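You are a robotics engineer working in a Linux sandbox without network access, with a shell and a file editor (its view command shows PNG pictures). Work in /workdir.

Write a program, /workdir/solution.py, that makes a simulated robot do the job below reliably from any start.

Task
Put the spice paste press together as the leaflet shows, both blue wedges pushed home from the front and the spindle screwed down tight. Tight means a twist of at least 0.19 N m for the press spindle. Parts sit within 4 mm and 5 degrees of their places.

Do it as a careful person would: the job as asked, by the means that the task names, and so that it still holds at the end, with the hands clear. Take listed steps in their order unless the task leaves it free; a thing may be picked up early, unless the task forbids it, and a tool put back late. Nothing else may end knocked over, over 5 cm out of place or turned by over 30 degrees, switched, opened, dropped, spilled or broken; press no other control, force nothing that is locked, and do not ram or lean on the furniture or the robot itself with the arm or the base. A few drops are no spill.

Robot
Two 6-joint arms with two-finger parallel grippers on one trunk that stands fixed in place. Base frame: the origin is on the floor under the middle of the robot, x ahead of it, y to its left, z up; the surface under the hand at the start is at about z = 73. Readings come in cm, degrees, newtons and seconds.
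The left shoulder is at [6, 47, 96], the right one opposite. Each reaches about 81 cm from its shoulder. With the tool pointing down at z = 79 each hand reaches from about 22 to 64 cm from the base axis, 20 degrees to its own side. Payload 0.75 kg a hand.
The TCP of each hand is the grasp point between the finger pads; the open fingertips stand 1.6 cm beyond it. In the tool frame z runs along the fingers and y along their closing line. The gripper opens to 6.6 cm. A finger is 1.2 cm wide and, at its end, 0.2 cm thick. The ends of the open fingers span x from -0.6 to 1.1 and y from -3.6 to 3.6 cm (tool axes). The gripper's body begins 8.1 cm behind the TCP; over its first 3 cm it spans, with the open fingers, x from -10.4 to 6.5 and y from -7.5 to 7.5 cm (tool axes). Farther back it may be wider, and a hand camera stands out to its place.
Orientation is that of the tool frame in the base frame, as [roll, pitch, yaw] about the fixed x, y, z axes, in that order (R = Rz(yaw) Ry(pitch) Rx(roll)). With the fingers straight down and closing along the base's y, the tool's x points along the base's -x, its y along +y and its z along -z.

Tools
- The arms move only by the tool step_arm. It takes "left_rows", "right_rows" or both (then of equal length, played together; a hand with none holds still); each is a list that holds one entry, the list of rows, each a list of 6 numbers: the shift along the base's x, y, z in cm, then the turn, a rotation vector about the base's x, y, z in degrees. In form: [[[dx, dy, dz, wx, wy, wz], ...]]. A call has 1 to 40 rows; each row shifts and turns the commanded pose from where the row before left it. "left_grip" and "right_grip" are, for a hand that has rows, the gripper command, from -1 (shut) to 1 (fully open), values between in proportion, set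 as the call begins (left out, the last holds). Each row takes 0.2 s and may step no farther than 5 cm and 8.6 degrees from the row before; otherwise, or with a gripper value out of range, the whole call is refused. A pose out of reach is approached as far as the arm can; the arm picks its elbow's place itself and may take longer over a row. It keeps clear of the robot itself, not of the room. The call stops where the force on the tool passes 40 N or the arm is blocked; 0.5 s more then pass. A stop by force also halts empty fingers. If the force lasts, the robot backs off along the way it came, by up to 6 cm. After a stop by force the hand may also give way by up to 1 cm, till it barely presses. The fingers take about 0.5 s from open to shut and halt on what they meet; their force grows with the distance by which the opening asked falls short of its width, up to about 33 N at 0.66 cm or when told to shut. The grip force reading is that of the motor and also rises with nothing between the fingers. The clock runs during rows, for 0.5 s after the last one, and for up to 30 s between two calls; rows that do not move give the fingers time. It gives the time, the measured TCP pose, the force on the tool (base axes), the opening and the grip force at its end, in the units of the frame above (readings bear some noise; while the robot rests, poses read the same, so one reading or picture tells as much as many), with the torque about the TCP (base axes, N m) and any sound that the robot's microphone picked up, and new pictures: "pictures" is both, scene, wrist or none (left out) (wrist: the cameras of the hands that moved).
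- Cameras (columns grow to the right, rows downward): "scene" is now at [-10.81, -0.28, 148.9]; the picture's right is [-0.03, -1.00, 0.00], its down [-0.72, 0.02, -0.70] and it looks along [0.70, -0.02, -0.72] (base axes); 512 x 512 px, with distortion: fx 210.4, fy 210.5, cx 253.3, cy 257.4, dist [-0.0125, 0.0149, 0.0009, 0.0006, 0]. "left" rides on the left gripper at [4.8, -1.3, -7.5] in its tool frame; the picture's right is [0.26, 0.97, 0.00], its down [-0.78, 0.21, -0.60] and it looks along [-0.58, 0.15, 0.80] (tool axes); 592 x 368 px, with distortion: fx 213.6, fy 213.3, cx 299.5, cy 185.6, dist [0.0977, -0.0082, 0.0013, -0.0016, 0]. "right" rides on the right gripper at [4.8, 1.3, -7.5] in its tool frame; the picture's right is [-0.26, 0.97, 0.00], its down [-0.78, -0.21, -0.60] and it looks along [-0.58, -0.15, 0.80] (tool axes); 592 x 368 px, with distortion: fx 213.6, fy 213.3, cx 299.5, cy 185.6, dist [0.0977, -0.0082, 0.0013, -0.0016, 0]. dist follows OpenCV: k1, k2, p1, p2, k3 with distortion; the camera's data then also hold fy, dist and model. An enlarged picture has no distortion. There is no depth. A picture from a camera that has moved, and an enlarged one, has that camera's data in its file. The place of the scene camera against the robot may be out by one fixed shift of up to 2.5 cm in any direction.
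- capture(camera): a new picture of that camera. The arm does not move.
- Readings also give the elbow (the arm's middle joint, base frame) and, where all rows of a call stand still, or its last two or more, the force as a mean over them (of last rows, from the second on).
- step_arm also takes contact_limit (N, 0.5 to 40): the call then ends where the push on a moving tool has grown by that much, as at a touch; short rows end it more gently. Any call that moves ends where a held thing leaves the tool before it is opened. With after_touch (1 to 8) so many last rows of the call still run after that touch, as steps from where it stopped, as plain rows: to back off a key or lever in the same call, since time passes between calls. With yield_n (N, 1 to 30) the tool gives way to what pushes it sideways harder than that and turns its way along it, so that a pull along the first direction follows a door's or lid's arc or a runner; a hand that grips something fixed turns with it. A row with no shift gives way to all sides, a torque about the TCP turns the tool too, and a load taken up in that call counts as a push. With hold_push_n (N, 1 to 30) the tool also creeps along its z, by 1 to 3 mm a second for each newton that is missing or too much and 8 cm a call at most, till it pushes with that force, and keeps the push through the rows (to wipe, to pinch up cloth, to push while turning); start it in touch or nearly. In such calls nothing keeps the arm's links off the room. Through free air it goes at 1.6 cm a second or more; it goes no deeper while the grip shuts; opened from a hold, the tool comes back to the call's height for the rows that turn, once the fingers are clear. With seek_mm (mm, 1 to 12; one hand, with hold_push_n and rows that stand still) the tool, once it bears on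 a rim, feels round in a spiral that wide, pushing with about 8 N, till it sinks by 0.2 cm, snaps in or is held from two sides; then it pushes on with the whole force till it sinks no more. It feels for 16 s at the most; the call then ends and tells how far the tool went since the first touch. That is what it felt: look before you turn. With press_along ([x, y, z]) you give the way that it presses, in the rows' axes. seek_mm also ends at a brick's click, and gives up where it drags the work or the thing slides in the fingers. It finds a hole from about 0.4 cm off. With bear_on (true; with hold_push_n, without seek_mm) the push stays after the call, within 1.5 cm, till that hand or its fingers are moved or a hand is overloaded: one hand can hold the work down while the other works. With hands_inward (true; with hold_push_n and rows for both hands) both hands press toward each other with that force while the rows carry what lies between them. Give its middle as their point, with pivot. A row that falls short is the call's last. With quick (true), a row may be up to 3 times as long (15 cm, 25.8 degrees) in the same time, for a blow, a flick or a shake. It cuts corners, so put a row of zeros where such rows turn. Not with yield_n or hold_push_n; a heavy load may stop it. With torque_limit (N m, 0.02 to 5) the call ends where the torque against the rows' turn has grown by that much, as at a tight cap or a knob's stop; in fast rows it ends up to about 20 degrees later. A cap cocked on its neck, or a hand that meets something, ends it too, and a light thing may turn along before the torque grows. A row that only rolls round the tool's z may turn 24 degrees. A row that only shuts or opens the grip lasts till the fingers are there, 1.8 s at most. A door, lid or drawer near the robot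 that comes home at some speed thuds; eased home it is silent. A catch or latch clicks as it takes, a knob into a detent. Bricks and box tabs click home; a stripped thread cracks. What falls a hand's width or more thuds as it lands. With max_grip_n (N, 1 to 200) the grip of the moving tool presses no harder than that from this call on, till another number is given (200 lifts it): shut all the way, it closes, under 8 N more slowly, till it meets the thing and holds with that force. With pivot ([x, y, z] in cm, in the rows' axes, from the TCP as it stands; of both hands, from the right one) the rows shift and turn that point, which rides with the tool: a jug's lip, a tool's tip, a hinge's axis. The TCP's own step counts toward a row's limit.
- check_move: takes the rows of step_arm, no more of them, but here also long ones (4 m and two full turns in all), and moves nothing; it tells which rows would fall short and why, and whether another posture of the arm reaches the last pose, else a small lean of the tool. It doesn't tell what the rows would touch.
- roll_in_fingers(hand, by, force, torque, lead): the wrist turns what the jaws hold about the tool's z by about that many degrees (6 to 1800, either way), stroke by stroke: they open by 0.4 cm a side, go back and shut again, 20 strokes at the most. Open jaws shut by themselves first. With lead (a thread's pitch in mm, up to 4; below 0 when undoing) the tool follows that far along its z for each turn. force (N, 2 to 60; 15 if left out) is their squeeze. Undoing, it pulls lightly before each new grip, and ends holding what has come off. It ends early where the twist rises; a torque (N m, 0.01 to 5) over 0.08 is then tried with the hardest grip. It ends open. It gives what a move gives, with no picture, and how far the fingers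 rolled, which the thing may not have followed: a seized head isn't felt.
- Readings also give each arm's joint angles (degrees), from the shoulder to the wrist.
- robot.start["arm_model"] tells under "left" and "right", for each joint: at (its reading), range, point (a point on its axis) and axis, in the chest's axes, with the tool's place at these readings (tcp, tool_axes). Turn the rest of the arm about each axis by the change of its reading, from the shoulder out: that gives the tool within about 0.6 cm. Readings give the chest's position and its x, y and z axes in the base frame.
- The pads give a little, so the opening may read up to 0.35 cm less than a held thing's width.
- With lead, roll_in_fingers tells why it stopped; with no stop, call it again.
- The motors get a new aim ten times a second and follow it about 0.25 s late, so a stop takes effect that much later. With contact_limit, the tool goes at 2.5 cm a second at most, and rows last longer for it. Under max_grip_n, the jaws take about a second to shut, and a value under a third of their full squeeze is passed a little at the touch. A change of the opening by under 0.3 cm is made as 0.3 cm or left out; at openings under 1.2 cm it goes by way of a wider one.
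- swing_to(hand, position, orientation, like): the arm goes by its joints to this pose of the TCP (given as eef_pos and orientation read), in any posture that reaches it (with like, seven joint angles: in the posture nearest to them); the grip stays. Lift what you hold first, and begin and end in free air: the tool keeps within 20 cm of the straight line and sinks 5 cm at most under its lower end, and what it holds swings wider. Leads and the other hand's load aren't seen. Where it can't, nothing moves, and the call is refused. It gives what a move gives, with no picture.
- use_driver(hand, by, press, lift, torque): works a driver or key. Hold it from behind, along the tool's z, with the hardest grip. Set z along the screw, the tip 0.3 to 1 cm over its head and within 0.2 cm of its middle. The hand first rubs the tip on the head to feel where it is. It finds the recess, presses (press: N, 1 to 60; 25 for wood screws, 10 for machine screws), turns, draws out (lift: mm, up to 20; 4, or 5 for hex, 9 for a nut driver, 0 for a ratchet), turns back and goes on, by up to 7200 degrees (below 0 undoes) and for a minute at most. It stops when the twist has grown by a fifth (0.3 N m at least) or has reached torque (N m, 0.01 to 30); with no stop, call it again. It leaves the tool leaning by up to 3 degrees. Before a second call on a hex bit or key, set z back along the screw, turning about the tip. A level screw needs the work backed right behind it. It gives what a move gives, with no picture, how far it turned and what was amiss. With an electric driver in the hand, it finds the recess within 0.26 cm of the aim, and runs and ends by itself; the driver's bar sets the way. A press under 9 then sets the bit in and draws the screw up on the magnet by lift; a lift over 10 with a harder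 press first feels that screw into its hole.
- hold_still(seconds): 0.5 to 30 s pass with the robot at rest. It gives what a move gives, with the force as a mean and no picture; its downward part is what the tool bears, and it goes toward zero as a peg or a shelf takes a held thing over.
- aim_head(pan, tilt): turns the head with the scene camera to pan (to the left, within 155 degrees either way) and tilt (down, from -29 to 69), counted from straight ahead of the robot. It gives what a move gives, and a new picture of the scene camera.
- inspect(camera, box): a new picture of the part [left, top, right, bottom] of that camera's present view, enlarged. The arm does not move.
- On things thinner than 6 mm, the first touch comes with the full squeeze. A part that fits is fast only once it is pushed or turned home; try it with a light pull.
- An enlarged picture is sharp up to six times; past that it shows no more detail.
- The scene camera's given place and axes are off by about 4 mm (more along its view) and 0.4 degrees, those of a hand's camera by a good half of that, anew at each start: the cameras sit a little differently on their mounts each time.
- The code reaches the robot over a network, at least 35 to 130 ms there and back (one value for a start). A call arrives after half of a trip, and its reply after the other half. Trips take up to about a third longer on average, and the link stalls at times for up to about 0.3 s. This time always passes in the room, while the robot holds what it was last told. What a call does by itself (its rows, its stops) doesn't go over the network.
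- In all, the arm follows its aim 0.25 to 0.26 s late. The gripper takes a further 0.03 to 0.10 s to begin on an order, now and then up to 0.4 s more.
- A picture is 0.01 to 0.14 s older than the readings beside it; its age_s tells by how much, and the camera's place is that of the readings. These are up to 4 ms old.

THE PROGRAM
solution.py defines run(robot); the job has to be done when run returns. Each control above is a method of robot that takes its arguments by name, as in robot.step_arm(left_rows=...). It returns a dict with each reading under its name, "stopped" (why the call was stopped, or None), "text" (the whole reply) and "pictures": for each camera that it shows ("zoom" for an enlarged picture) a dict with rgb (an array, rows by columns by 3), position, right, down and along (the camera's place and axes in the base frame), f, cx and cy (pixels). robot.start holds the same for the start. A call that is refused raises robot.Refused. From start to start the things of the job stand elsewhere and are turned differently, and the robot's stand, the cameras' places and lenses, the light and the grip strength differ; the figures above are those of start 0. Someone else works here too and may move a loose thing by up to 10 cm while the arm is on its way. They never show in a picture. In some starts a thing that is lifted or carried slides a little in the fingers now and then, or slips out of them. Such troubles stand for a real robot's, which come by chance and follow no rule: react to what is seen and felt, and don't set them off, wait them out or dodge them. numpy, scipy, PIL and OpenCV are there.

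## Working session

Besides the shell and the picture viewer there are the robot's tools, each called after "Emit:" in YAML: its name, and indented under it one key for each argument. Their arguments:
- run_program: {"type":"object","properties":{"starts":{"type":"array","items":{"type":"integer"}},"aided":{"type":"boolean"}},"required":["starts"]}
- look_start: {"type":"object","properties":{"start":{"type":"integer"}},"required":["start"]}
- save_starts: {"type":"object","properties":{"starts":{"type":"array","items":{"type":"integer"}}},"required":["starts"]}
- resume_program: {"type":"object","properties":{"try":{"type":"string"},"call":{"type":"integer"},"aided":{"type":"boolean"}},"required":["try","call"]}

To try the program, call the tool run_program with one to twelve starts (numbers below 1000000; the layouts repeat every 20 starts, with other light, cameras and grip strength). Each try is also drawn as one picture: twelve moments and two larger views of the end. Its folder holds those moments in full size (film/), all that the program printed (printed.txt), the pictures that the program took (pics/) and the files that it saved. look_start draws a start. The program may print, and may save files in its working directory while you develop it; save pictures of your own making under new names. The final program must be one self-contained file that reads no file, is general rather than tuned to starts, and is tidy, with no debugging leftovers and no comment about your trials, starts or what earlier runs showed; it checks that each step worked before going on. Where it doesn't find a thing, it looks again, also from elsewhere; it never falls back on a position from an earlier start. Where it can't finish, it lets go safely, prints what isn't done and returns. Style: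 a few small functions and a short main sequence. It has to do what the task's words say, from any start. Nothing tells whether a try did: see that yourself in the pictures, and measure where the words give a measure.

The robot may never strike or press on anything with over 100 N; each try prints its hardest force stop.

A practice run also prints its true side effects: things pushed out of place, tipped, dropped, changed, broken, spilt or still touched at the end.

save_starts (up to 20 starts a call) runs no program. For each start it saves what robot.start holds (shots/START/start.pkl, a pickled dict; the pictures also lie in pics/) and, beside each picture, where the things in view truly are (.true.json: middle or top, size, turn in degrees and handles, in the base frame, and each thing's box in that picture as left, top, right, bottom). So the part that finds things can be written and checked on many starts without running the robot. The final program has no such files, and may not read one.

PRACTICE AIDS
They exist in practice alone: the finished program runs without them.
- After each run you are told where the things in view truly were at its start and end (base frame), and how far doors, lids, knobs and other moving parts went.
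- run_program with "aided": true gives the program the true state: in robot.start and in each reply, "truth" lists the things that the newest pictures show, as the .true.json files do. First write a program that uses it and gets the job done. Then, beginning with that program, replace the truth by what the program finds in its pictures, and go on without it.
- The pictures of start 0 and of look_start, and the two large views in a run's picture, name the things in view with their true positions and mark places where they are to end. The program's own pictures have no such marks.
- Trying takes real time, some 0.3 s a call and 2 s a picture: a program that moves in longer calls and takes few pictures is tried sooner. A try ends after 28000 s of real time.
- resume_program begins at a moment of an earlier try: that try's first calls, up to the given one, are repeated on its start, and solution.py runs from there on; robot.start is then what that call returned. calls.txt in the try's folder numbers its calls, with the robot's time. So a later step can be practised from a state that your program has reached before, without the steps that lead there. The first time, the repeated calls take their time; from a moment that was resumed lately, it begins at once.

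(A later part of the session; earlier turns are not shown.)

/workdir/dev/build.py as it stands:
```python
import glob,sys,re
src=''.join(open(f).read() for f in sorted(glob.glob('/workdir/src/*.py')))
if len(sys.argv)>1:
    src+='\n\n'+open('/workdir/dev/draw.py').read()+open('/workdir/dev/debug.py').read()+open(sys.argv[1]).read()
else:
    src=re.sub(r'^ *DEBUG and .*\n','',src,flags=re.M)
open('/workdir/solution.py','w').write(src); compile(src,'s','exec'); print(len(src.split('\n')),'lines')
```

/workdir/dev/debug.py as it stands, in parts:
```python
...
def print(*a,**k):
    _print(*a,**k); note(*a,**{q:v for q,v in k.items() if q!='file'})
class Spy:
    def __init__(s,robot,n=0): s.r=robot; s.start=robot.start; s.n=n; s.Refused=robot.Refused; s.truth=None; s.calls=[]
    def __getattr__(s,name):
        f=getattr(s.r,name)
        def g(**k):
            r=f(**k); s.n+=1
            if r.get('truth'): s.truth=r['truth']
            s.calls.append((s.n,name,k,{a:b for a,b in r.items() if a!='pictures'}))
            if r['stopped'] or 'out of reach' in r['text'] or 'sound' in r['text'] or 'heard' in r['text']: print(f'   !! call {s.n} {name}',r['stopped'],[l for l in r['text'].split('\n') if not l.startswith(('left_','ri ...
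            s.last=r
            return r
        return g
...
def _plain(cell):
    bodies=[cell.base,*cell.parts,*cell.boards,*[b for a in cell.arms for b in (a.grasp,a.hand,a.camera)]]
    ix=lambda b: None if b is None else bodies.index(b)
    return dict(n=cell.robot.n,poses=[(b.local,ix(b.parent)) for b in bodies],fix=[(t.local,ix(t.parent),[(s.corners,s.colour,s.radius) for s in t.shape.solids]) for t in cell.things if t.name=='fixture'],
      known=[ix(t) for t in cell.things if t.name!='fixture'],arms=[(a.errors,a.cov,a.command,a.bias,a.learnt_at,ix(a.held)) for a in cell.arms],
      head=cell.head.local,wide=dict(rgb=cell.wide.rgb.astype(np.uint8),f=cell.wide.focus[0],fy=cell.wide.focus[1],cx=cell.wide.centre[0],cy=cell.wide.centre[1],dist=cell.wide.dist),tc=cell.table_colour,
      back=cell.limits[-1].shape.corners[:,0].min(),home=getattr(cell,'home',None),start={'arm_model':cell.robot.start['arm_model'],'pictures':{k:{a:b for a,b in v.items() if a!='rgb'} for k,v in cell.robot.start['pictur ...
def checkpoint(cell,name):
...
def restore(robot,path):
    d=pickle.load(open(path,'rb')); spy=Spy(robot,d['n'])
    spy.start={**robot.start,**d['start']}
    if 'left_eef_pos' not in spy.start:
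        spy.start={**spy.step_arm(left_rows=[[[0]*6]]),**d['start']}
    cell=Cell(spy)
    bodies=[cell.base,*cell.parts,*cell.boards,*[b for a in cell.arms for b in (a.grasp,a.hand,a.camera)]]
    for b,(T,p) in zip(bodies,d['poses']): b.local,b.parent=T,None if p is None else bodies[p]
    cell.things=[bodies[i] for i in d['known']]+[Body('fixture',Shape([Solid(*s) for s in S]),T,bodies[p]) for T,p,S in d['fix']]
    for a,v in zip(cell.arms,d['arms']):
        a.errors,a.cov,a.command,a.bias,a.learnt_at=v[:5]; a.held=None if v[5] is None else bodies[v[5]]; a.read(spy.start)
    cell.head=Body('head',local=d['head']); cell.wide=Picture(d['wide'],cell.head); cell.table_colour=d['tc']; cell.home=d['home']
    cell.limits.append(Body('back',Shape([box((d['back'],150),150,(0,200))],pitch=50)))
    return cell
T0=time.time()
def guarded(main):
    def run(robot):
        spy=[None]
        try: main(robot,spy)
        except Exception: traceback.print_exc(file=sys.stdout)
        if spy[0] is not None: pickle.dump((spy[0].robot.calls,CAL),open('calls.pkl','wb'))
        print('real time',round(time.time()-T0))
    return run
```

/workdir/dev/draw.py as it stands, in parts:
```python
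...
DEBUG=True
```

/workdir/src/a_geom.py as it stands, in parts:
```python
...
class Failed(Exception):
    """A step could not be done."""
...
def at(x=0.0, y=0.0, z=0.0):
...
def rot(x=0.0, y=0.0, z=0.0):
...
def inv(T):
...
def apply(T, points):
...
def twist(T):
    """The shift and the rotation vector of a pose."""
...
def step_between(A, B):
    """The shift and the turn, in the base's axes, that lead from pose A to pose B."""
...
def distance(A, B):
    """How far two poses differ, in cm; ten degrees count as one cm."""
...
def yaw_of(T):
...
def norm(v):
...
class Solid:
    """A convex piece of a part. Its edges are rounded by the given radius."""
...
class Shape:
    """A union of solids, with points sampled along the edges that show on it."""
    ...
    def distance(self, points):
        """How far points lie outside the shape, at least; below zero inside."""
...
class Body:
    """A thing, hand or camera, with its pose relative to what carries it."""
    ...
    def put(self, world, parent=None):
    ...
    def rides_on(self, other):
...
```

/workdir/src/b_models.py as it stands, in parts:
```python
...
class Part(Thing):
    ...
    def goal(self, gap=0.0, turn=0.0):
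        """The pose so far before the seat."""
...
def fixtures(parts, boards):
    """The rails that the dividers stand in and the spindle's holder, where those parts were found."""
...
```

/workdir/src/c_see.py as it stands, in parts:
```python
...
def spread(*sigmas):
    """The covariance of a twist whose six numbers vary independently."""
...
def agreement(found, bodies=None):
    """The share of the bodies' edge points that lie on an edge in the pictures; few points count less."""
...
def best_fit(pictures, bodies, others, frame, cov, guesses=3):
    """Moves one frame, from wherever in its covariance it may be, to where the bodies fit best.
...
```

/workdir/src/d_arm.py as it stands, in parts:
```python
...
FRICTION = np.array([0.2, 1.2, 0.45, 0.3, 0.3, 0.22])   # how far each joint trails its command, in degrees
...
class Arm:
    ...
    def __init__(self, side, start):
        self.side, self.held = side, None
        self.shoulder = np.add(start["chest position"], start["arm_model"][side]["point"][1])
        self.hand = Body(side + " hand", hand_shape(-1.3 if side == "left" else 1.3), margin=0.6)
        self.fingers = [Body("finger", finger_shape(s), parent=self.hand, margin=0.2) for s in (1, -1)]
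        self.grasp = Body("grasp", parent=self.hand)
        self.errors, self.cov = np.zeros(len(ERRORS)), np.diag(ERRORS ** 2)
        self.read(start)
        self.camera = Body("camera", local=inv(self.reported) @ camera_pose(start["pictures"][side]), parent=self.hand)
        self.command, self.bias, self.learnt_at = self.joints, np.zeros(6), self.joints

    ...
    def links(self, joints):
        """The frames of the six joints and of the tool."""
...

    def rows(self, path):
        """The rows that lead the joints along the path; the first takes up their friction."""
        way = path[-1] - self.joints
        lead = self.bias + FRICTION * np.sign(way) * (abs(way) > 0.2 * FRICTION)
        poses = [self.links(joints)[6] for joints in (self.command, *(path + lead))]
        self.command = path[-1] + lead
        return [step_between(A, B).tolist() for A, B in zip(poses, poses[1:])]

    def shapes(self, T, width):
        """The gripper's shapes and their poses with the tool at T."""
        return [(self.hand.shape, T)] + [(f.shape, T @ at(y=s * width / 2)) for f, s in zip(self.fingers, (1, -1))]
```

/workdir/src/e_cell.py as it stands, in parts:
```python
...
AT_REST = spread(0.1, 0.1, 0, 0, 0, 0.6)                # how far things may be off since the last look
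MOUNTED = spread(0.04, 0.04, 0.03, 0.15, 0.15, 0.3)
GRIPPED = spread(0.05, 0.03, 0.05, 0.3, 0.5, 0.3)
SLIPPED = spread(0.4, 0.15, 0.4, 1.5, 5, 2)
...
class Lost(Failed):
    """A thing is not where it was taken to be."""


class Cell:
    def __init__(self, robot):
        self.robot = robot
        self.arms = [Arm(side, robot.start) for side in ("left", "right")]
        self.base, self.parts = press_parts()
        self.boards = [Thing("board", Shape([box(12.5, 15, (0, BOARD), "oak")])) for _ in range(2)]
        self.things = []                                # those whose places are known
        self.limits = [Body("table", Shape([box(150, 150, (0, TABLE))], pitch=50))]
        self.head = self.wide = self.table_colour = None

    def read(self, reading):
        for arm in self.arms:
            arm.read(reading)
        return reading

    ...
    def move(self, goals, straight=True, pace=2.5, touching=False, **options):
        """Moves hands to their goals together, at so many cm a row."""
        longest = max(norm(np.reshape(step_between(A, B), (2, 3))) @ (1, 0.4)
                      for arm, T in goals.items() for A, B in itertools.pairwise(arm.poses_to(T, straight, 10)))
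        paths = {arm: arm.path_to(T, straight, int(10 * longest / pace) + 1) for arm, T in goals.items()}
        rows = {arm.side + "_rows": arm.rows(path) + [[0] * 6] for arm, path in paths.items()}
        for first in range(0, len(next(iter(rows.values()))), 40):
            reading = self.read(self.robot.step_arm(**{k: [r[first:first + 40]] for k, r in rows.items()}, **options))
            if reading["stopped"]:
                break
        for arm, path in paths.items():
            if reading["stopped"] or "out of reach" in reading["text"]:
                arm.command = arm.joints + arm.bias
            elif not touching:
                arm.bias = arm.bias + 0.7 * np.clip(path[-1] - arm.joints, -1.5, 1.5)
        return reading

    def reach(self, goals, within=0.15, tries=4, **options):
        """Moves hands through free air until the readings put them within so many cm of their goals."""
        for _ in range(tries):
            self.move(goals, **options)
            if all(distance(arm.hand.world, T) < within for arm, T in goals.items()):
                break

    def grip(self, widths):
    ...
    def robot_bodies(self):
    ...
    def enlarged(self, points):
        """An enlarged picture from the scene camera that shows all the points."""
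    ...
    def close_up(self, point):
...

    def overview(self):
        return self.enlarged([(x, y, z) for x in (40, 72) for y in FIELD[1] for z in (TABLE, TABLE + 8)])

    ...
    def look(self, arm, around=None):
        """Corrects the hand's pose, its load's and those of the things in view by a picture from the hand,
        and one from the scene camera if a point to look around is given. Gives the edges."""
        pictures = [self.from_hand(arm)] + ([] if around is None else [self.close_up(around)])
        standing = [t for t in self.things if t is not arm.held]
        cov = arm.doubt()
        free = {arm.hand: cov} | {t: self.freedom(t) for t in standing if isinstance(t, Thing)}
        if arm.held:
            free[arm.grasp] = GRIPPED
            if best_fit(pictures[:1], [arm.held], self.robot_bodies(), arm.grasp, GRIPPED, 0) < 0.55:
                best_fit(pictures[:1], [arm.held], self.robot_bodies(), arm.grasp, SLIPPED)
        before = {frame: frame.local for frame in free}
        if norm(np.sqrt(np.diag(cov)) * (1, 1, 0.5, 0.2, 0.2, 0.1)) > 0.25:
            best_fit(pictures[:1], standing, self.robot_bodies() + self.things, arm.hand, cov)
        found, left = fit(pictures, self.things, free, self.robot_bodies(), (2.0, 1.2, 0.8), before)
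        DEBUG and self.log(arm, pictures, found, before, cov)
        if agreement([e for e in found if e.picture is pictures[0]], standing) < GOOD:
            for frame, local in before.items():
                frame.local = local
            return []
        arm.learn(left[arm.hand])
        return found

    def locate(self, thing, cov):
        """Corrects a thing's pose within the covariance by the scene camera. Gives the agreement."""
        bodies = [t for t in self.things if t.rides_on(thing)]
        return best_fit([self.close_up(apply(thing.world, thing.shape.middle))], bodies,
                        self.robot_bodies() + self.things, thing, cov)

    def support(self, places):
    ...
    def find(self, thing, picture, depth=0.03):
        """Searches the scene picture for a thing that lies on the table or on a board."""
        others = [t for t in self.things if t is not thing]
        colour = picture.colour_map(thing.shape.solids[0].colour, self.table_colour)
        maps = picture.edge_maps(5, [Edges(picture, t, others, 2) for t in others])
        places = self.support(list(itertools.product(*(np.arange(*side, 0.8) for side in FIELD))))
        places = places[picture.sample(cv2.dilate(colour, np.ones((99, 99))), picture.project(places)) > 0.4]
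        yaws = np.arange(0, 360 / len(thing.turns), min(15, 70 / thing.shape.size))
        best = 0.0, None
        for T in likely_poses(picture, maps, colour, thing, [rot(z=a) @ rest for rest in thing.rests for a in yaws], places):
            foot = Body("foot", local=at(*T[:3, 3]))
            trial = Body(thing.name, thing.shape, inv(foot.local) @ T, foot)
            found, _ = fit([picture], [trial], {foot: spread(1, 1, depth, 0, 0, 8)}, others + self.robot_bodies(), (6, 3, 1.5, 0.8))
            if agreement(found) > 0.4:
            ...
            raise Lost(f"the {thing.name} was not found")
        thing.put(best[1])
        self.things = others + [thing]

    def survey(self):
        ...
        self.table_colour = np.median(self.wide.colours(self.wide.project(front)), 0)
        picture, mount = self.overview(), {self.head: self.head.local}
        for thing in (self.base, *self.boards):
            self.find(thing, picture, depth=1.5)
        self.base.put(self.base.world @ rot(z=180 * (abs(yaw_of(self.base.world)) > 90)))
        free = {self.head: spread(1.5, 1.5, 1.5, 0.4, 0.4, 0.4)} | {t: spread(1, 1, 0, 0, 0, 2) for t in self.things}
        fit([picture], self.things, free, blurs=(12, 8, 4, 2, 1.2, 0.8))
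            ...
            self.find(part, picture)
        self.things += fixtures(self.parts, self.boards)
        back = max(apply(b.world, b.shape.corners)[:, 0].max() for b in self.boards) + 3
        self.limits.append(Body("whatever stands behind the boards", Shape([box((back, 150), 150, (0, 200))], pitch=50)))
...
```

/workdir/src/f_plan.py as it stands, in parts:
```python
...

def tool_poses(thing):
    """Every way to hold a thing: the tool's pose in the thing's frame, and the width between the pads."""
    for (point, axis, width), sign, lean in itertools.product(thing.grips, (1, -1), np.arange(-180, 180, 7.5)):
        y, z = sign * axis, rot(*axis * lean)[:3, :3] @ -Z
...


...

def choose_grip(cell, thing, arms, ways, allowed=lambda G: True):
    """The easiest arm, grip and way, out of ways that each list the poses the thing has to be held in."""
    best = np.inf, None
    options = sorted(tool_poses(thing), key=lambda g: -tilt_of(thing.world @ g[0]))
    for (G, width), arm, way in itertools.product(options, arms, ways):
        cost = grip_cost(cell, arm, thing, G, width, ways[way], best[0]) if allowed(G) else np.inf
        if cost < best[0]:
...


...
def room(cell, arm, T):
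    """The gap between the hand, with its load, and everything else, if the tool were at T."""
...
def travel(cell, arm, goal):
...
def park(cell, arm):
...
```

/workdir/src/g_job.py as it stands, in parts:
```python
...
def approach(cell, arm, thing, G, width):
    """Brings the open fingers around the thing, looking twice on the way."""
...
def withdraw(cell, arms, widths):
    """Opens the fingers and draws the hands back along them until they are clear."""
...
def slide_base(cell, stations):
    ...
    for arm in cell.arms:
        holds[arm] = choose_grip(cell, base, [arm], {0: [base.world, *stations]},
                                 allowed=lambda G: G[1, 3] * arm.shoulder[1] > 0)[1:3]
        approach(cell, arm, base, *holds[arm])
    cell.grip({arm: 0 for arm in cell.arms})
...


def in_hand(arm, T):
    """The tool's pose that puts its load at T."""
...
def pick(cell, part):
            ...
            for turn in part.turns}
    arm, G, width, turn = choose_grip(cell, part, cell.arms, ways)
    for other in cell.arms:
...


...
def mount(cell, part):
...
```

View /tmp/a.jpg

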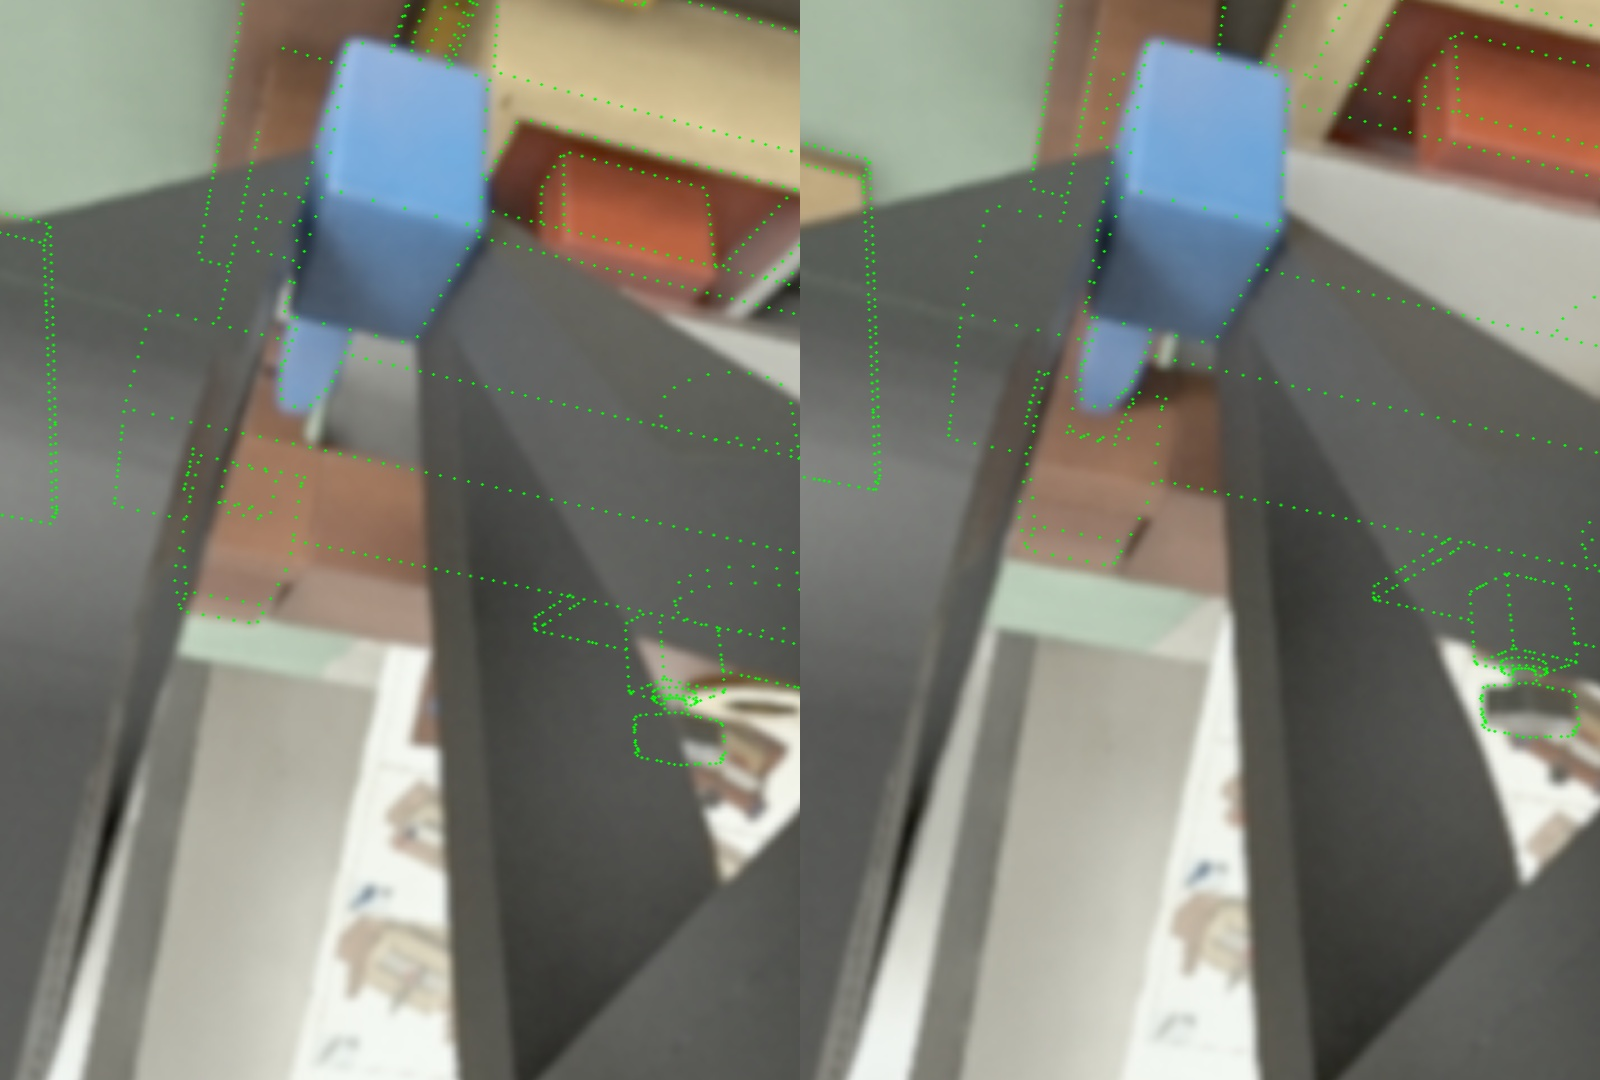

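```bash
cd /workdir; python3 - <<'E'
p='src/d_arm.py'; s=open(p).read()
s=s.replace("parent=self.hand, margin=0.2)","parent=self.hand, margin=0.08)")
open(p,'w').write(s)
p='src/e_cell.py'; s=open(p).read()
old=s[s.index("        if arm.held:\n            free[arm.grasp]"):s.index("        if norm(np.sqrt(np.diag(cov))")]
new='''        if arm.held:
            free[arm.grasp], arm.grasp.local = GRIPPED, np.eye(4)
            if best_fit(pictures[:1], [arm.held], self.robot_bodies(), arm.grasp, GRIPPED, 0) < 0.5:
                best_fit(pictures[:1], [arm.held], self.robot_bodies(), arm.grasp, SLIPPED)
                arm.held.local, arm.grasp.local = arm.grasp.local @ arm.held.local, np.eye(4)
                DEBUG and print("  slipped")
        before = {frame: frame.local for frame in free}
        expected = before | {arm.grasp: np.eye(4)} | {t: t.seat for t in standing if t.parent is getattr(t, "host", t)}
'''
s=s.replace(old,new).replace("(2.0, 1.2, 0.8), before)","(2.0, 1.2, 0.8), expected)")
s=s.replace("GRIPPED = spread(0.05, 0.03, 0.05, 0.3, 0.5, 0.3)","GRIPPED = spread(0.1, 0.05, 0.1, 0.5, 0.8, 0.5)")
s=s.replace("MOUNTED = spread(0.04, 0.04, 0.03, 0.15, 0.15, 0.3)","MOUNTED = spread(0.06, 0.06, 0.03, 0.15, 0.15, 0.5)")
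open(p,'w').write(s)
E
cat > dev/t2.py <<'E'
def show(cell,arm,tag):
    part=arm.held; r=cell.robot.last
    cell.look(arm, part.goal()[:3,3])
    print(tag,twist(inv(part.goal())@part.world),'F',np.array(r[arm.side+'_force']),'base',twist(cell.base.world)[[0,1,5]])
@guarded
def run(robot,spy):
    cell=spy[0]=restore(robot,'/workdir/runs/017_start0/cp0036.pkl')
    print(cell.locate(cell.base,spread(1,1,0,0,0,3)))
    mount(cell,cell.parts[8]); checkpoint(cell,'beam')
    part=cell.parts[10]
    arm,turn=pick(cell,part); checkpoint(cell,'picked')
    G=lambda gap,dz: in_hand(arm,at(z=dz)@part.goal(gap))
    travel(cell,arm,G(7,0.5)); show(cell,arm,'top')
    for k in range(2): cell.reach({arm:G(5.6,0.3)},within=0.1,pace=1.5); show(cell,arm,'5.6')
    for k in range(2): cell.reach({arm:G(4.25,0.25)},within=0.08,pace=1.5); show(cell,arm,'4.25')
    checkpoint(cell,'hover')
    for gap in (4.15,3.0,2.0,1.0,0.5,0,-0.5,-1.0):
        cell.move({arm:G(gap,-0.2)},pace=0.4,touching=True); show(cell,arm,gap)
    checkpoint(cell,'pushed')
E
python3 dev/build.py dev/t2.py
```

```text
1238 lines
```

Emit:
resume_program:
  try: "017_start0"
  call: 36

```text
start 0: the program ran to its end; ended at 122 s after 40 calls; force stops 0; side effects: none; picture: runs/021_start0/film.png
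truly, at the start (base frame, cm): paste press base middle [52.0, 2.0, 80.7], turned -90.0 degrees; mould frame middle [64.2, 37.5, 75.5], turned -90.0 degrees; long divider middle [54.5, 37.5, 75.5], turned -90.0 degrees; short divider middle [48.8, 37.5, 75.5], turned -90.0 degrees; red press block middle [48.4, -17.4, 76.1], turned 2.0 degrees; red press block middle [49.0, -32.2, 76.1], turned 2.0 degrees; black press block middle [48.7, -24.8, 76.1], turned 2.0 degrees; black press block middle [49.3, -39.6, 76.1], turned 2.0 degrees; pressure plate middle [66.0, -27.7, 74.9], turned -88.0 degrees; press beam middle [57.5, -28.1, 74.9], turned -88.0 degrees; locking wedge middle [51.9, 25.0, 74.7], turned -90.0 degrees; locking wedge middle [51.9, 19.8, 74.7], turned -90.0 degrees; press spindle middle [64.5, 22.0, 77.9], turned -90.0 degrees; parts board middle [58.0, 31.5, 75.4], turned -90.0 degrees; parts board middle [57.5, -28.1, 73.4], turned -88.0 degrees
truly, at the end (base frame, cm): paste press base middle [32.7, 2.9, 80.7], turned -88.0 degrees; mould frame middle [64.2, 37.5, 75.5], turned -90.0 degrees; long divider middle [54.5, 37.5, 75.5], turned -90.0 degrees; short divider middle [48.8, 37.5, 75.5], turned -90.0 degrees; red press block middle [48.4, -17.4, 76.1], turned 2.0 degrees; red press block middle [49.0, -32.2, 76.1], turned 2.0 degrees; black press block middle [48.7, -24.8, 76.1], turned 2.0 degrees; black press block middle [49.3, -39.6, 76.1], turned 2.0 degrees; pressure plate middle [66.0, -27.7, 74.9], turned -88.0 degrees; press beam middle [57.4, -28.1, 74.9], turned -88.0 degrees; locking wedge middle [51.9, 25.0, 74.7], turned -90.0 degrees; locking wedge middle [51.9, 19.8, 74.7], turned -90.0 degrees; press spindle middle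 [64.5, 22.0, 77.9], turned -90.0 degrees; parts board middle [57.5, -28.1, 73.4], turned -88.0 degrees; parts board middle [58.0, 31.5, 75.4], turned -90.0 degrees
truly, parts that move: second towel arm turns from 0 (shut) to 122 (open) degrees: 77 at the start, 77 to 77 on the way, 77 at the end
0.7803941126459181
grip beam right at [ 0.   -0.35  2.3 ] x [0. 1. 0.] z [ 0.  0. -1.] turn 0 cost 1.54
closed 3.97 4.0
   !! call 51 step_arm stopped in row 6 (right hand): the held thing left the tool; the commanded pose is now the measured one ['stopped in row 6 (right hand): the held thing left the tool; the commanded pose is now the measured one']
  slipped
== picked beam: call 52 t=111s
  slipped
  slipped
  slipped
  slipped
Traceback (most recent call last):
  File "solution.py", line 1214, in run
    try: main(robot,spy)
         ~~~~^^^^^^^^^^^
  File "solution.py", line 1227, in run
    mount(cell,cell.parts[8]); checkpoint(cell,'beam')
    ~~~~~^^^^^^^^^^^^^^^^^^^^
  File "solution.py", line 1126, in mount
    insert(cell, arm, turn)
    ~~~~~~^^^^^^^^^^^^^^^^^
  File "solution.py", line 1107, in insert
    align(cell, arm, part.entry + 1.2, turn, 0.2, 2)
    ~~~~~^^^^^^^^^^^^^^^^^^^^^^^^^^^^^^^^^^^^^^^^^^^
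  File "solution.py", line 1090, in align
    cell.reach({arm: in_hand(arm, part.goal(gap, turn))}, within=0.6 * within, tries=5, pace=1.5)
    ~~~~~~~~~~^^^^^^^^^^^^^^^^^^^^^^^^^^^^^^^^^^^^^^^^^^^^^^^^^^^^^^^^^^^^^^^^^^^^^^^^^^^^^^^^^^^
  File "solution.py", line 781, in reach
    self.move(goals, **options)
    ~~~~~~~~~^^^^^^^^^^^^^^^^^^
  File "solution.py", line 768, in move
    reading = self.read(self.robot.step_arm(**{k: [r[first:first + 40]] for k, r in rows.items()}, **options))
                        ~~~~~~~~~~~~~~~~~~~^^^^^^^^^^^^^^^^^^^^^^^^^^^^^^^^^^^^^^^^^^^^^^^^^^^^^^^^^^^^^^^^^^
  File "solution.py", line 1161, in g
    r=f(**k); s.n+=1
Refused: row 1 steps farther than a row can; nothing moved
real time 145
```

```bash
cd /workdir; python3 dev/calls.py 021_start0 44 53 | cut -c1-220; python3 - <<'E'
import pickle
d=pickle.load(open('runs/021_start0/calls.pkl','rb'))[0]
for n,name,k,r in d:
    if n in(49,50,51): print(n,r.get('time'),r.get('right_gripper_force'),r.get('right_width'),[k for k in r if not k.startswith(('left','right'))])
E
head -8 runs/021_start0/log.txt | cut -c1-200;  ls runs/021_start0/look* | head -3
```

```text
44 step_ r 5 [-1.04 -0.51 -7.79  0.14  2.45  0.18] {} -> [ 57.38 -28.69  78.73] [-178.5   -1.1   94.2] F [3.6 2.1 2.9] w 6.21 
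46 step_ r 4 [ 0.35  0.07 -2.68  0.23 -0.61 -0.15] {} -> [ 57.43 -28.84  75.6 ] [-178.1   -1.1   94. ] F [-10.7  -3.7   4.1] w 6.21 
47 step_ r 3 [ 0.5   0.56  2.31  0.49 -2.35  0.36] {} -> [ 57.6  -28.6   75.99] [-179.2   -1.3   94. ] F [13.7  4.1 -3.9] w 6.21 
48 step_ r 3 [-0.39 -0.58 -1.97 -0.73  2.31 -0.07] {} -> [ 57.61 -28.8   75.98] [-179.    -1.2   94. ] F [-14.5  -4.4   1.9] w 6.21 
49 step_ r 3 [-0.21  0.54 -0.06  0.27  0.28  0.36] {} -> [ 57.5  -28.51  75.89] [-178.6   -1.4   94.3] F [-15.2  -4.5   2.8] w 6.21 
50 step_ r 1 [0 0 0 0 0 0] {'right_grip': -1.0} -> [ 57.5  -28.5   75.89] [-178.6   -1.4   94.3] F [-3.3 -1.4  3.9] w 3.97 
51 step_ r 6 [ 0.65  0.01  6.85  0.61 -2.28 -0.3 ] {} -> [ 57.54 -28.46  80.58] [-178.4   -1.4   94.4] F [ 0.3 -1.1 -0.6] w 0.0 stopped in row 6 (right hand): the held thing left the tool; the commanded pose is now the m
53 step_ r 17 [-25.68  30.47  17.35   1.99   0.24  -0.03] {} -> [32.17  1.91 95.98] [-178.3   -1.    94.5] F [-0.4  0.5 -6.3] w 0.0 
49 89.3 0.0 6.21 ['stopped', 'text', 'time', 'chest position', 'chest axes', 'head pan, tilt']
50 90.9 33.2 3.97 ['stopped', 'text', 'time', 'chest position', 'chest axes', 'head pan, tilt']
51 93.0 25.6 0.0 ['stopped', 'text', 'time', 'chest position', 'chest axes', 'head pan, tilt', 'stopped in row 6 (right hand)']
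0.7803941126459181
grip beam right at [ 0.   -0.35  2.3 ] x [0. 1. 0.] z [ 0.  0. -1.] turn 0 cost 1.54
    look@43 r [0.77/685] d[ 0.01  0.41 -0.12  0.11 -1.05  0.72] s[0.46 0.81]
    look@45 r [0.76/553] d[-0.   -0.01  0.04  0.07 -0.11  0.04] s[0.15 0.37]
closed 3.97 4.0
   !! call 51 step_arm stopped in row 6 (right hand): the held thing left the tool; the commanded pose is now the measured one ['stopped in row 6 (right hand): the held thing left the tool; the comman
  slipped
    look@52 r [0.73/381 held 0.44/40] d[-0.01  0.08 -0.05  0.    0.   -0.01] s[0.1  0.25] grasp[ 0.01 -0.   -0.02  0.01  0.08  0.3 ]
runs/021_start0/look0043.jpg
runs/021_start0/look0045.jpg
runs/021_start0/look0052.jpg
```

```bash
cd /workdir; python3 - <<'E'
p='src/d_arm.py'; s=open(p).read()
old=s[s.index("    def rows("):s.index("    def shapes(")]
new='''    def rows(self, path):
        """The rows that lead the joints along the path; the first take up their friction."""
        way = path[-1] - self.joints
        path = path + self.bias + FRICTION * np.sign(way) * (abs(way) > 0.2 * FRICTION)
        lead_in = np.linspace(self.command, path[0], int(abs(self.command - path[0]).sum() / 4) + 1, endpoint=False)
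        poses = [self.links(joints)[6] for joints in (*lead_in, *path)]
        self.command = path[-1]
        return [step_between(A, B).tolist() for A, B in zip(poses, poses[1:])]

'''
s=s.replace(old,new)
open(p,'w').write(s)

p='src/e_cell.py'; s=open(p).read()
old=s[s.index("        rows = {arm.side"):s.index("    def reach(")]
new='''        rows = {arm.side + "_rows": arm.rows(path) for arm, path in paths.items()}
        count = max(map(len, rows.values()))
        rows = {key: [[0] * 6] * (count - len(own)) + own + [[0] * 6] for key, own in rows.items()}
        for first in range(0, count, 40):
            reading = self.read(self.robot.step_arm(**{k: [r[first:first + 40]] for k, r in rows.items()}, **options))
            if reading["stopped"]:
                break
        for arm, path in paths.items():
            if reading["stopped"] or "out of reach" in reading["text"]:
                arm.command = arm.joints + arm.bias
            elif not touching:
                arm.bias = np.clip(arm.bias + 0.7 * np.clip(path[-1] - arm.joints, -1.5, 1.5), -4, 4)
        if reading["stopped"]:
            raise Lost(reading["stopped"])

'''
s=s.replace(old,new)
s=s.replace('''    """A thing is not where it was taken to be."""''','''    """Things are not as they were taken to be."""''')
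s=s.replace('''    def overview(self):
        return self.enlarged([(x, y, z) for x in (40, 72)''','''    def overview(self, nearest):
        return self.enlarged([(x, y, z) for x in (nearest, 72)''').replace("self.overview(), {self.head","self.overview(40), {self.head")
s=s.replace('''        others = [t for t in self.things if t is not thing]
        colour =''','''        others = self.things
        colour =''')
s=s.replace("        self.things = others + [thing]\n","        self.things = others + [t for t in (thing, *self.parts, *self.fixtures) if t.rides_on(thing)][:None]\n")
s=s.replace("        self.things = others + [t for t in (thing, *self.parts, *self.fixtures) if t.rides_on(thing)][:None]\n","        self.things = others + [t for t in self.everything() if t.rides_on(thing)]\n")
s=s.replace("        self.things = []                                # those whose places are known\n","        self.fixtures, self.things = [], []             # things are those whose places are known\n")
s=s.replace("    def read(self, reading):\n        for arm in self.arms:","    def everything(self):\n        return [self.base, *self.boards, *self.parts, *self.fixtures]\n\n    def read(self, reading):\n        for arm in self.arms:")
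s=s.replace("        self.things += fixtures(self.parts, self.boards)\n","        self.fixtures = fixtures(self.parts, self.boards)\n        self.things = self.everything()\n")
s=s.replace('''    def locate(self, thing, cov):
        """Corrects a thing's pose within the covariance by the scene camera. Gives the agreement."""
        bodies = [t for t in self.things if t.rides_on(thing)]
        return best_fit([self.close_up(apply(thing.world, thing.shape.middle))], bodies,
                        self.robot_bodies() + self.things, thing, cov)
''','''    def locate(self, thing, cov, picture=None):
        """Corrects a thing's pose within the covariance by the scene camera. Gives the agreement."""
        picture = picture or self.close_up(apply(thing.world, thing.shape.middle))
        return best_fit([picture], [t for t in self.things if t.rides_on(thing)], self.robot_bodies() + self.things, thing, cov)
''')
s+='''
    def review(self):
        """Checks all loose things against a new picture, and searches for those that are gone."""
        picture = self.overview(24)
        loose = [t for t in self.everything() if not t.parent]
        gone = [t for t in loose if t not in self.things or self.locate(t, NUDGED, picture) < 0.6]
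        DEBUG and print("gone:", [t.name for t in gone])
        self.things = [t for t in self.things if not any(t.rides_on(g) for g in gone)]
        for thing in gone:
            self.find(thing, picture)
'''
s=s.replace("MOUNTED = ","NUDGED = spread(0.4, 0.4, 0, 0, 0, 3)\nMOUNTED = ")
s=s.replace('''        self.base.put(self.base.world @ rot(z=180 * (abs(yaw_of(self.base.world)) > 90)))
''','')
s=s.replace('''        thing.put(best[1])
''','''        thing.put(min((best[1] @ rot(z=turn) for turn in thing.turns), key=lambda T: distance(T, thing.world)))
''')
open(p,'w').write(s)

p='src/g_job.py'; s=open(p).read()
s+='''

def recover(cell):
    """Takes the hands out of the way, with what they still hold, and looks where everything is."""
    for arm in cell.arms:
        if arm.held and arm.width < 0.1:
            arm.held.put(arm.held.world)
            cell.things.remove(arm.held)
            arm.held = None
        if not arm.held and room(cell, arm, arm.hand.world) < 2:
            withdraw(cell, [arm], [arm.width])
    for arm in cell.arms:
        park(cell, arm)
    cell.review()


def persist(cell, step, *arguments):
    """Does a step; where it goes wrong, looks again and starts it anew."""
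    for attempt in range(6):
        try:
            if attempt:
                recover(cell)
            return step(cell, *arguments)
        except Lost as trouble:
            print("Looking again:", trouble)
    raise Failed("it went wrong again and again")
'''
open(p,'w').write(s)

p='dev/debug.py'; s=open(p).read()
s=s.replace("for t in cell.things if t.name=='fixture'],","for t in cell.fixtures],")
s=s.replace("    cell.things=[bodies[i] for i in d['known']]+[Body('fixture',Shape([Solid(*s) for s in S]),T,bodies[p]) for T,p,S in d['fix']]","    cell.fixtures=[Body('fixture',Shape([Solid(*s) for s in S]),T,bodies[p]) for T,p,S in d['fix']]\n    cell.things=[bodies[i] for i in d['known']]+cell.fixtures")
s=s.replace("            r=f(**k); s.n+=1\n","            t=time.time(); r=f(**k); s.n+=1; SPENT[name]=SPENT.get(name,0)+time.time()-t\n")
s=s.replace("class Spy:","SPENT={}\nclass Spy:").replace("print('real time',round(time.time()-T0))","print('real time',round(time.time()-T0),{k:round(v) for k,v in SPENT.items()})")
open(p,'w').write(s)
E
sed -i 's/    mount(cell,cell.parts\[8\]); /    persist(cell,mount,cell.parts[8]); /' dev/t2.py; python3 dev/build.py dev/t2.py
```

```text
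1283 lines
```

Emit:
resume_program:
  try: "017_start0"
  call: 36

```text
start 0: the program ran to its end; ended at 202 s after 127 calls; force stops 0; side effects: rp wedge0 is still touched; picture: runs/022_start0/film.png
truly, at the start (base frame, cm): paste press base middle [52.0, 2.0, 80.7], turned -90.0 degrees; mould frame middle [64.2, 37.5, 75.5], turned -90.0 degrees; long divider middle [54.5, 37.5, 75.5], turned -90.0 degrees; short divider middle [48.8, 37.5, 75.5], turned -90.0 degrees; red press block middle [48.4, -17.4, 76.1], turned 2.0 degrees; red press block middle [49.0, -32.2, 76.1], turned 2.0 degrees; black press block middle [48.7, -24.8, 76.1], turned 2.0 degrees; black press block middle [49.3, -39.6, 76.1], turned 2.0 degrees; pressure plate middle [66.0, -27.7, 74.9], turned -88.0 degrees; press beam middle [57.5, -28.1, 74.9], turned -88.0 degrees; locking wedge middle [51.9, 25.0, 74.7], turned -90.0 degrees; locking wedge middle [51.9, 19.8, 74.7], turned -90.0 degrees; press spindle middle [64.5, 22.0, 77.9], turned -90.0 degrees; parts board middle [58.0, 31.5, 75.4], turned -90.0 degrees; parts board middle [57.5, -28.1, 73.4], turned -88.0 degrees
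truly, at the end (base frame, cm): paste press base middle [32.7, 2.9, 80.7], turned -88.0 degrees; mould frame middle [64.2, 37.5, 75.5], turned -90.0 degrees; long divider middle [54.5, 37.5, 75.5], turned -90.0 degrees; short divider middle [48.8, 37.5, 75.5], turned -90.0 degrees; red press block middle [48.4, -17.4, 76.1], turned 2.0 degrees; red press block middle [49.0, -32.2, 76.1], turned 2.0 degrees; black press block middle [48.7, -24.8, 76.1], turned 2.0 degrees; black press block middle [49.3, -39.6, 76.1], turned 2.0 degrees; pressure plate middle [66.0, -27.7, 74.9], turned -88.0 degrees; press beam middle [32.7, 2.8, 85.4], turned -88.0 degrees; locking wedge middle [32.3, 12.8, 87.2], turned -88.0 degrees; locking wedge middle [51.9, 19.8, 74.7], turned -90.0 degrees; press spindle middle [64.5, 22.0, 77.9], turned -90.0 degrees; parts board middle [58.0, 31.5, 75.4], turned -90.0 degrees
truly, parts that move: second towel arm turns from 0 (shut) to 122 (open) degrees: 77 at the start, 77 to 77 on the way, 77 at the end
0.7844940719189605
grip beam right at [ 0.   -0.35  2.3 ] x [0. 1. 0.] z [ 0.  0. -1.] turn 0 cost 1.54
closed 3.94 4.0
== picked beam: call 49 t=27s
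  peck: out 2.83 off 0.14 [-0.06 -0.08  2.83  0.2   0.24  0.23]
  home: out -0.01 off 0.14 [-0.1  -0.07 -0.01  0.08 -0.1   0.11]
  left: out -0.02 off 0.12
== beam: call 101 t=104s
grip wedge left at [-1.65  0.    2.2 ] x [-1.  0.  0.] z [ 0.  0. -1.] turn 0 cost 1.60
closed 1.29 1.4
== picked: call 114 t=128s
top [-6.66  0.11  0.35  0.22 -0.17 -0.49] F [ 0.2 -2.4  4.2] base [34.35  2.21  2.01]
5.6 [-5.65  0.09  0.24  0.39 -0.08  0.16] F [ 0.5 -0.9 -2. ] base [34.35  2.21  2.  ]
5.6 [-5.58 -0.09  0.26 -0.09  0.23  0.12] F [ 1.5 -2.8 -1.5] base [34.35  2.21  2.02]
4.25 [-4.3  -0.1   0.38 -0.11  0.13  0.05] F [ 2.6 -2.8 -0.5] base [34.35  2.22  2.06]
4.25 [-4.29  0.01  0.33  0.2  -0.03  0.16] F [-1.6  3.5 -0.4] base [34.35  2.22  2.04]
== hover: call 139 t=167s
4.15 [-4.21 -0.09 -0.16 -0.28 -0.89  0.26] F [-1.5 -0.7  9.7] base [34.36  2.22  2.06]
3.0 [-3.29 -0.22 -0.16 -0.18  0.1  -0.03] F [-9.5  8.3  3.4] base [34.36  2.22  2.09]
2.0 [-2.63 -0.17 -0.16  0.18  0.18 -0.  ] F [-13.2  10.4   6.7] base [34.37  2.22  2.07]
1.0 [-2.03 -0.16 -0.14  0.26  1.22 -0.24] F [-18.6  13.4   9.1] base [34.37  2.21  2.03]
0.5 [-1.38 -0.16 -0.11 -0.12  1.12 -0.3 ] F [-18.6  16.7   9.8] base [34.38  2.21  2.02]
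0 [-0.74 -0.16 -0.09 -0.07  1.09 -0.15] F [-16.7  12.8  12.4] base [34.38  2.21  2.04]
-0.5 [-0.23 -0.14 -0.07 -0.1   1.01 -0.28] F [-16.1  11.6  11.3] base [34.38  2.21  2.03]
-1.0 [-0.07 -0.14 -0.08  0.1   1.51 -0.56] F [-22.6  18.   12.4] base [34.39  2.2   2.02]
== pushed: call 163 t=209s
real time 209 {'inspect': 13, 'step_arm': 164, 'capture': 17}
```

```bash
cd /workdir; python3 - <<'E'
p='src/f_plan.py'; s=open(p).read()
s=s.replace('''def tool_poses(thing):
    """Every way to hold a thing: the tool's pose in the thing's frame, and the width between the pads."""
    for (point, axis, width), sign, lean in itertools.product(thing.grips,''','''def tool_poses(grips):
    """Every way to take the grips: the tool's pose in the thing's frame, and the width between the pads."""
    for (point, axis, width), sign, lean in itertools.product(grips,''')
s=s.replace("def choose_grip(cell, thing, arms, ways, allowed=lambda G: True):","def choose_grip(cell, thing, grips, arms, ways):")
s=s.replace("sorted(tool_poses(thing),","sorted(tool_poses(grips),").replace(" if allowed(G) else np.inf","")
open(p,'w').write(s)
p='src/g_job.py'; s=open(p).read()
s=s.replace('''        holds[arm] = choose_grip(cell, base, [arm], {0: [base.world, *stations]},
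                                 allowed=lambda G: G[1, 3] * arm.shoulder[1] > 0)[1:3]
''','''        grips = [grip for grip in base.grips if grip[0][1] * arm.shoulder[1] > 0]
        holds[arm] = choose_grip(cell, base, grips, [arm], {0: [base.world, *stations]})[1:3]
''').replace("choose_grip(cell, part, cell.arms, ways)","choose_grip(cell, part, part.grips, cell.arms, ways)")
open(p,'w').write(s)
E
cat > dev/t2.py <<'E'
def show(cell,arm,tag,part):
    r=cell.robot.last
    cell.look(arm, part.goal()[:3,3])
    print(tag,twist(inv(part.goal())@part.world),'F',np.array(r[arm.side+'_force']),'base',twist(cell.base.world)[[0,1,5]],arm.width)
@guarded
def run(robot,spy):
    cell=spy[0]=restore(robot,'/workdir/runs/022_start0/cp0163.pkl')
    part=cell.parts[10]; arm=cell.arms[0]
    G=lambda gap,dz: in_hand(arm,at(z=dz)@part.goal(gap))
    show(cell,arm,'start',part)
    for gap in (0,0.4,0.8,1.2,1.6,0.8,0,-0.5):
        cell.move({arm:G(gap,0)},pace=0.4,touching=True); show(cell,arm,gap,part)
    cell.move({arm:arm.hand.world},touching=True)
    part.put(part.world,part.host); arm.held=None
    withdraw(cell,[arm],[arm.width]); show(cell,arm,'left',part)
    arm,Gp,width,_=choose_grip(cell,cell.base,[((-1,10,15.95),X,3.7)],[arm],{0:[cell.base.world]})
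    approach(cell,arm,cell.base,Gp,width); show(cell,arm,'around',part)
    cell.grip({arm:0}); print(cell.robot.last['text']); show(cell,arm,'pinched',part)
    withdraw(cell,[arm],[arm.width]); show(cell,arm,'left',part)
    checkpoint(cell,'pinched')
E
python3 dev/build.py dev/t2.py
```

```text
1284 lines
```

Emit:
resume_program:
  try: "022_start0"
  call: 163

```text
start 0: the program ran to its end; ended at 202 s after 2 calls; force stops 0; side effects: rp wedge0 is still touched; picture: runs/023_start0/film.png
truly, at the start (base frame, cm): paste press base middle [52.0, 2.0, 80.7], turned -90.0 degrees; mould frame middle [64.2, 37.5, 75.5], turned -90.0 degrees; long divider middle [54.5, 37.5, 75.5], turned -90.0 degrees; short divider middle [48.8, 37.5, 75.5], turned -90.0 degrees; red press block middle [48.4, -17.4, 76.1], turned 2.0 degrees; red press block middle [49.0, -32.2, 76.1], turned 2.0 degrees; black press block middle [48.7, -24.8, 76.1], turned 2.0 degrees; black press block middle [49.3, -39.6, 76.1], turned 2.0 degrees; pressure plate middle [66.0, -27.7, 74.9], turned -88.0 degrees; press beam middle [57.5, -28.1, 74.9], turned -88.0 degrees; locking wedge middle [51.9, 25.0, 74.7], turned -90.0 degrees; locking wedge middle [51.9, 19.8, 74.7], turned -90.0 degrees; press spindle middle [64.5, 22.0, 77.9], turned -90.0 degrees; parts board middle [58.0, 31.5, 75.4], turned -90.0 degrees; parts board middle [57.5, -28.1, 73.4], turned -88.0 degrees
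truly, at the end (base frame, cm): paste press base middle [32.8, 2.9, 80.7], turned -88.0 degrees; mould frame middle [64.2, 37.5, 75.5], turned -90.0 degrees; long divider middle [54.5, 37.5, 75.5], turned -90.0 degrees; short divider middle [48.8, 37.5, 75.5], turned -90.0 degrees; red press block middle [48.4, -17.4, 76.1], turned 2.0 degrees; red press block middle [49.0, -32.2, 76.1], turned 2.0 degrees; black press block middle [48.7, -24.8, 76.1], turned 2.0 degrees; black press block middle [49.3, -39.6, 76.1], turned 2.0 degrees; pressure plate middle [66.0, -27.7, 74.9], turned -88.0 degrees; press beam middle [32.8, 2.8, 85.4], turned -88.0 degrees; locking wedge middle [32.5, 12.8, 87.2], turned -88.0 degrees; locking wedge middle [51.9, 19.8, 74.7], turned -90.0 degrees; press spindle middle [64.5, 22.0, 77.9], turned -90.0 degrees; parts board middle [58.0, 31.5, 75.4], turned -90.0 degrees
truly, parts that move: second towel arm turns from 0 (shut) to 122 (open) degrees: 77 at the start, 77 to 77 on the way, 77 at the end
Traceback (most recent call last):
  File "solution.py", line 1259, in run
    try: main(robot,spy)
         ~~~~^^^^^^^^^^^
  File "solution.py", line 1273, in run
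    show(cell,arm,'start',part)
    ~~~~^^^^^^^^^^^^^^^^^^^^^^^
  File "solution.py", line 1267, in show
    print(tag,twist(inv(part.goal())@part.world),'F',np.array(r[arm.side+'_force']),'base',twist(cell.base.world)[[0,1,5]],arm.width)
                                                              ~^^^^^^^^^^^^^^^^^^^
TypeError: 'function' object is not subscriptable
real time 165 {'capture': 2, 'inspect': 1}
```

```bash
cd /workdir; sed -i 's/s.truth=None; s.calls=\[\]/s.truth=None; s.calls=[]; s.last=robot.start/' dev/debug.py; sed -i "s/r\[arm.side+'_force'\]/r.get(arm.side+'_force',0)/" dev/t2.py; python3 dev/build.py dev/t2.py
```

```text
1284 lines
```

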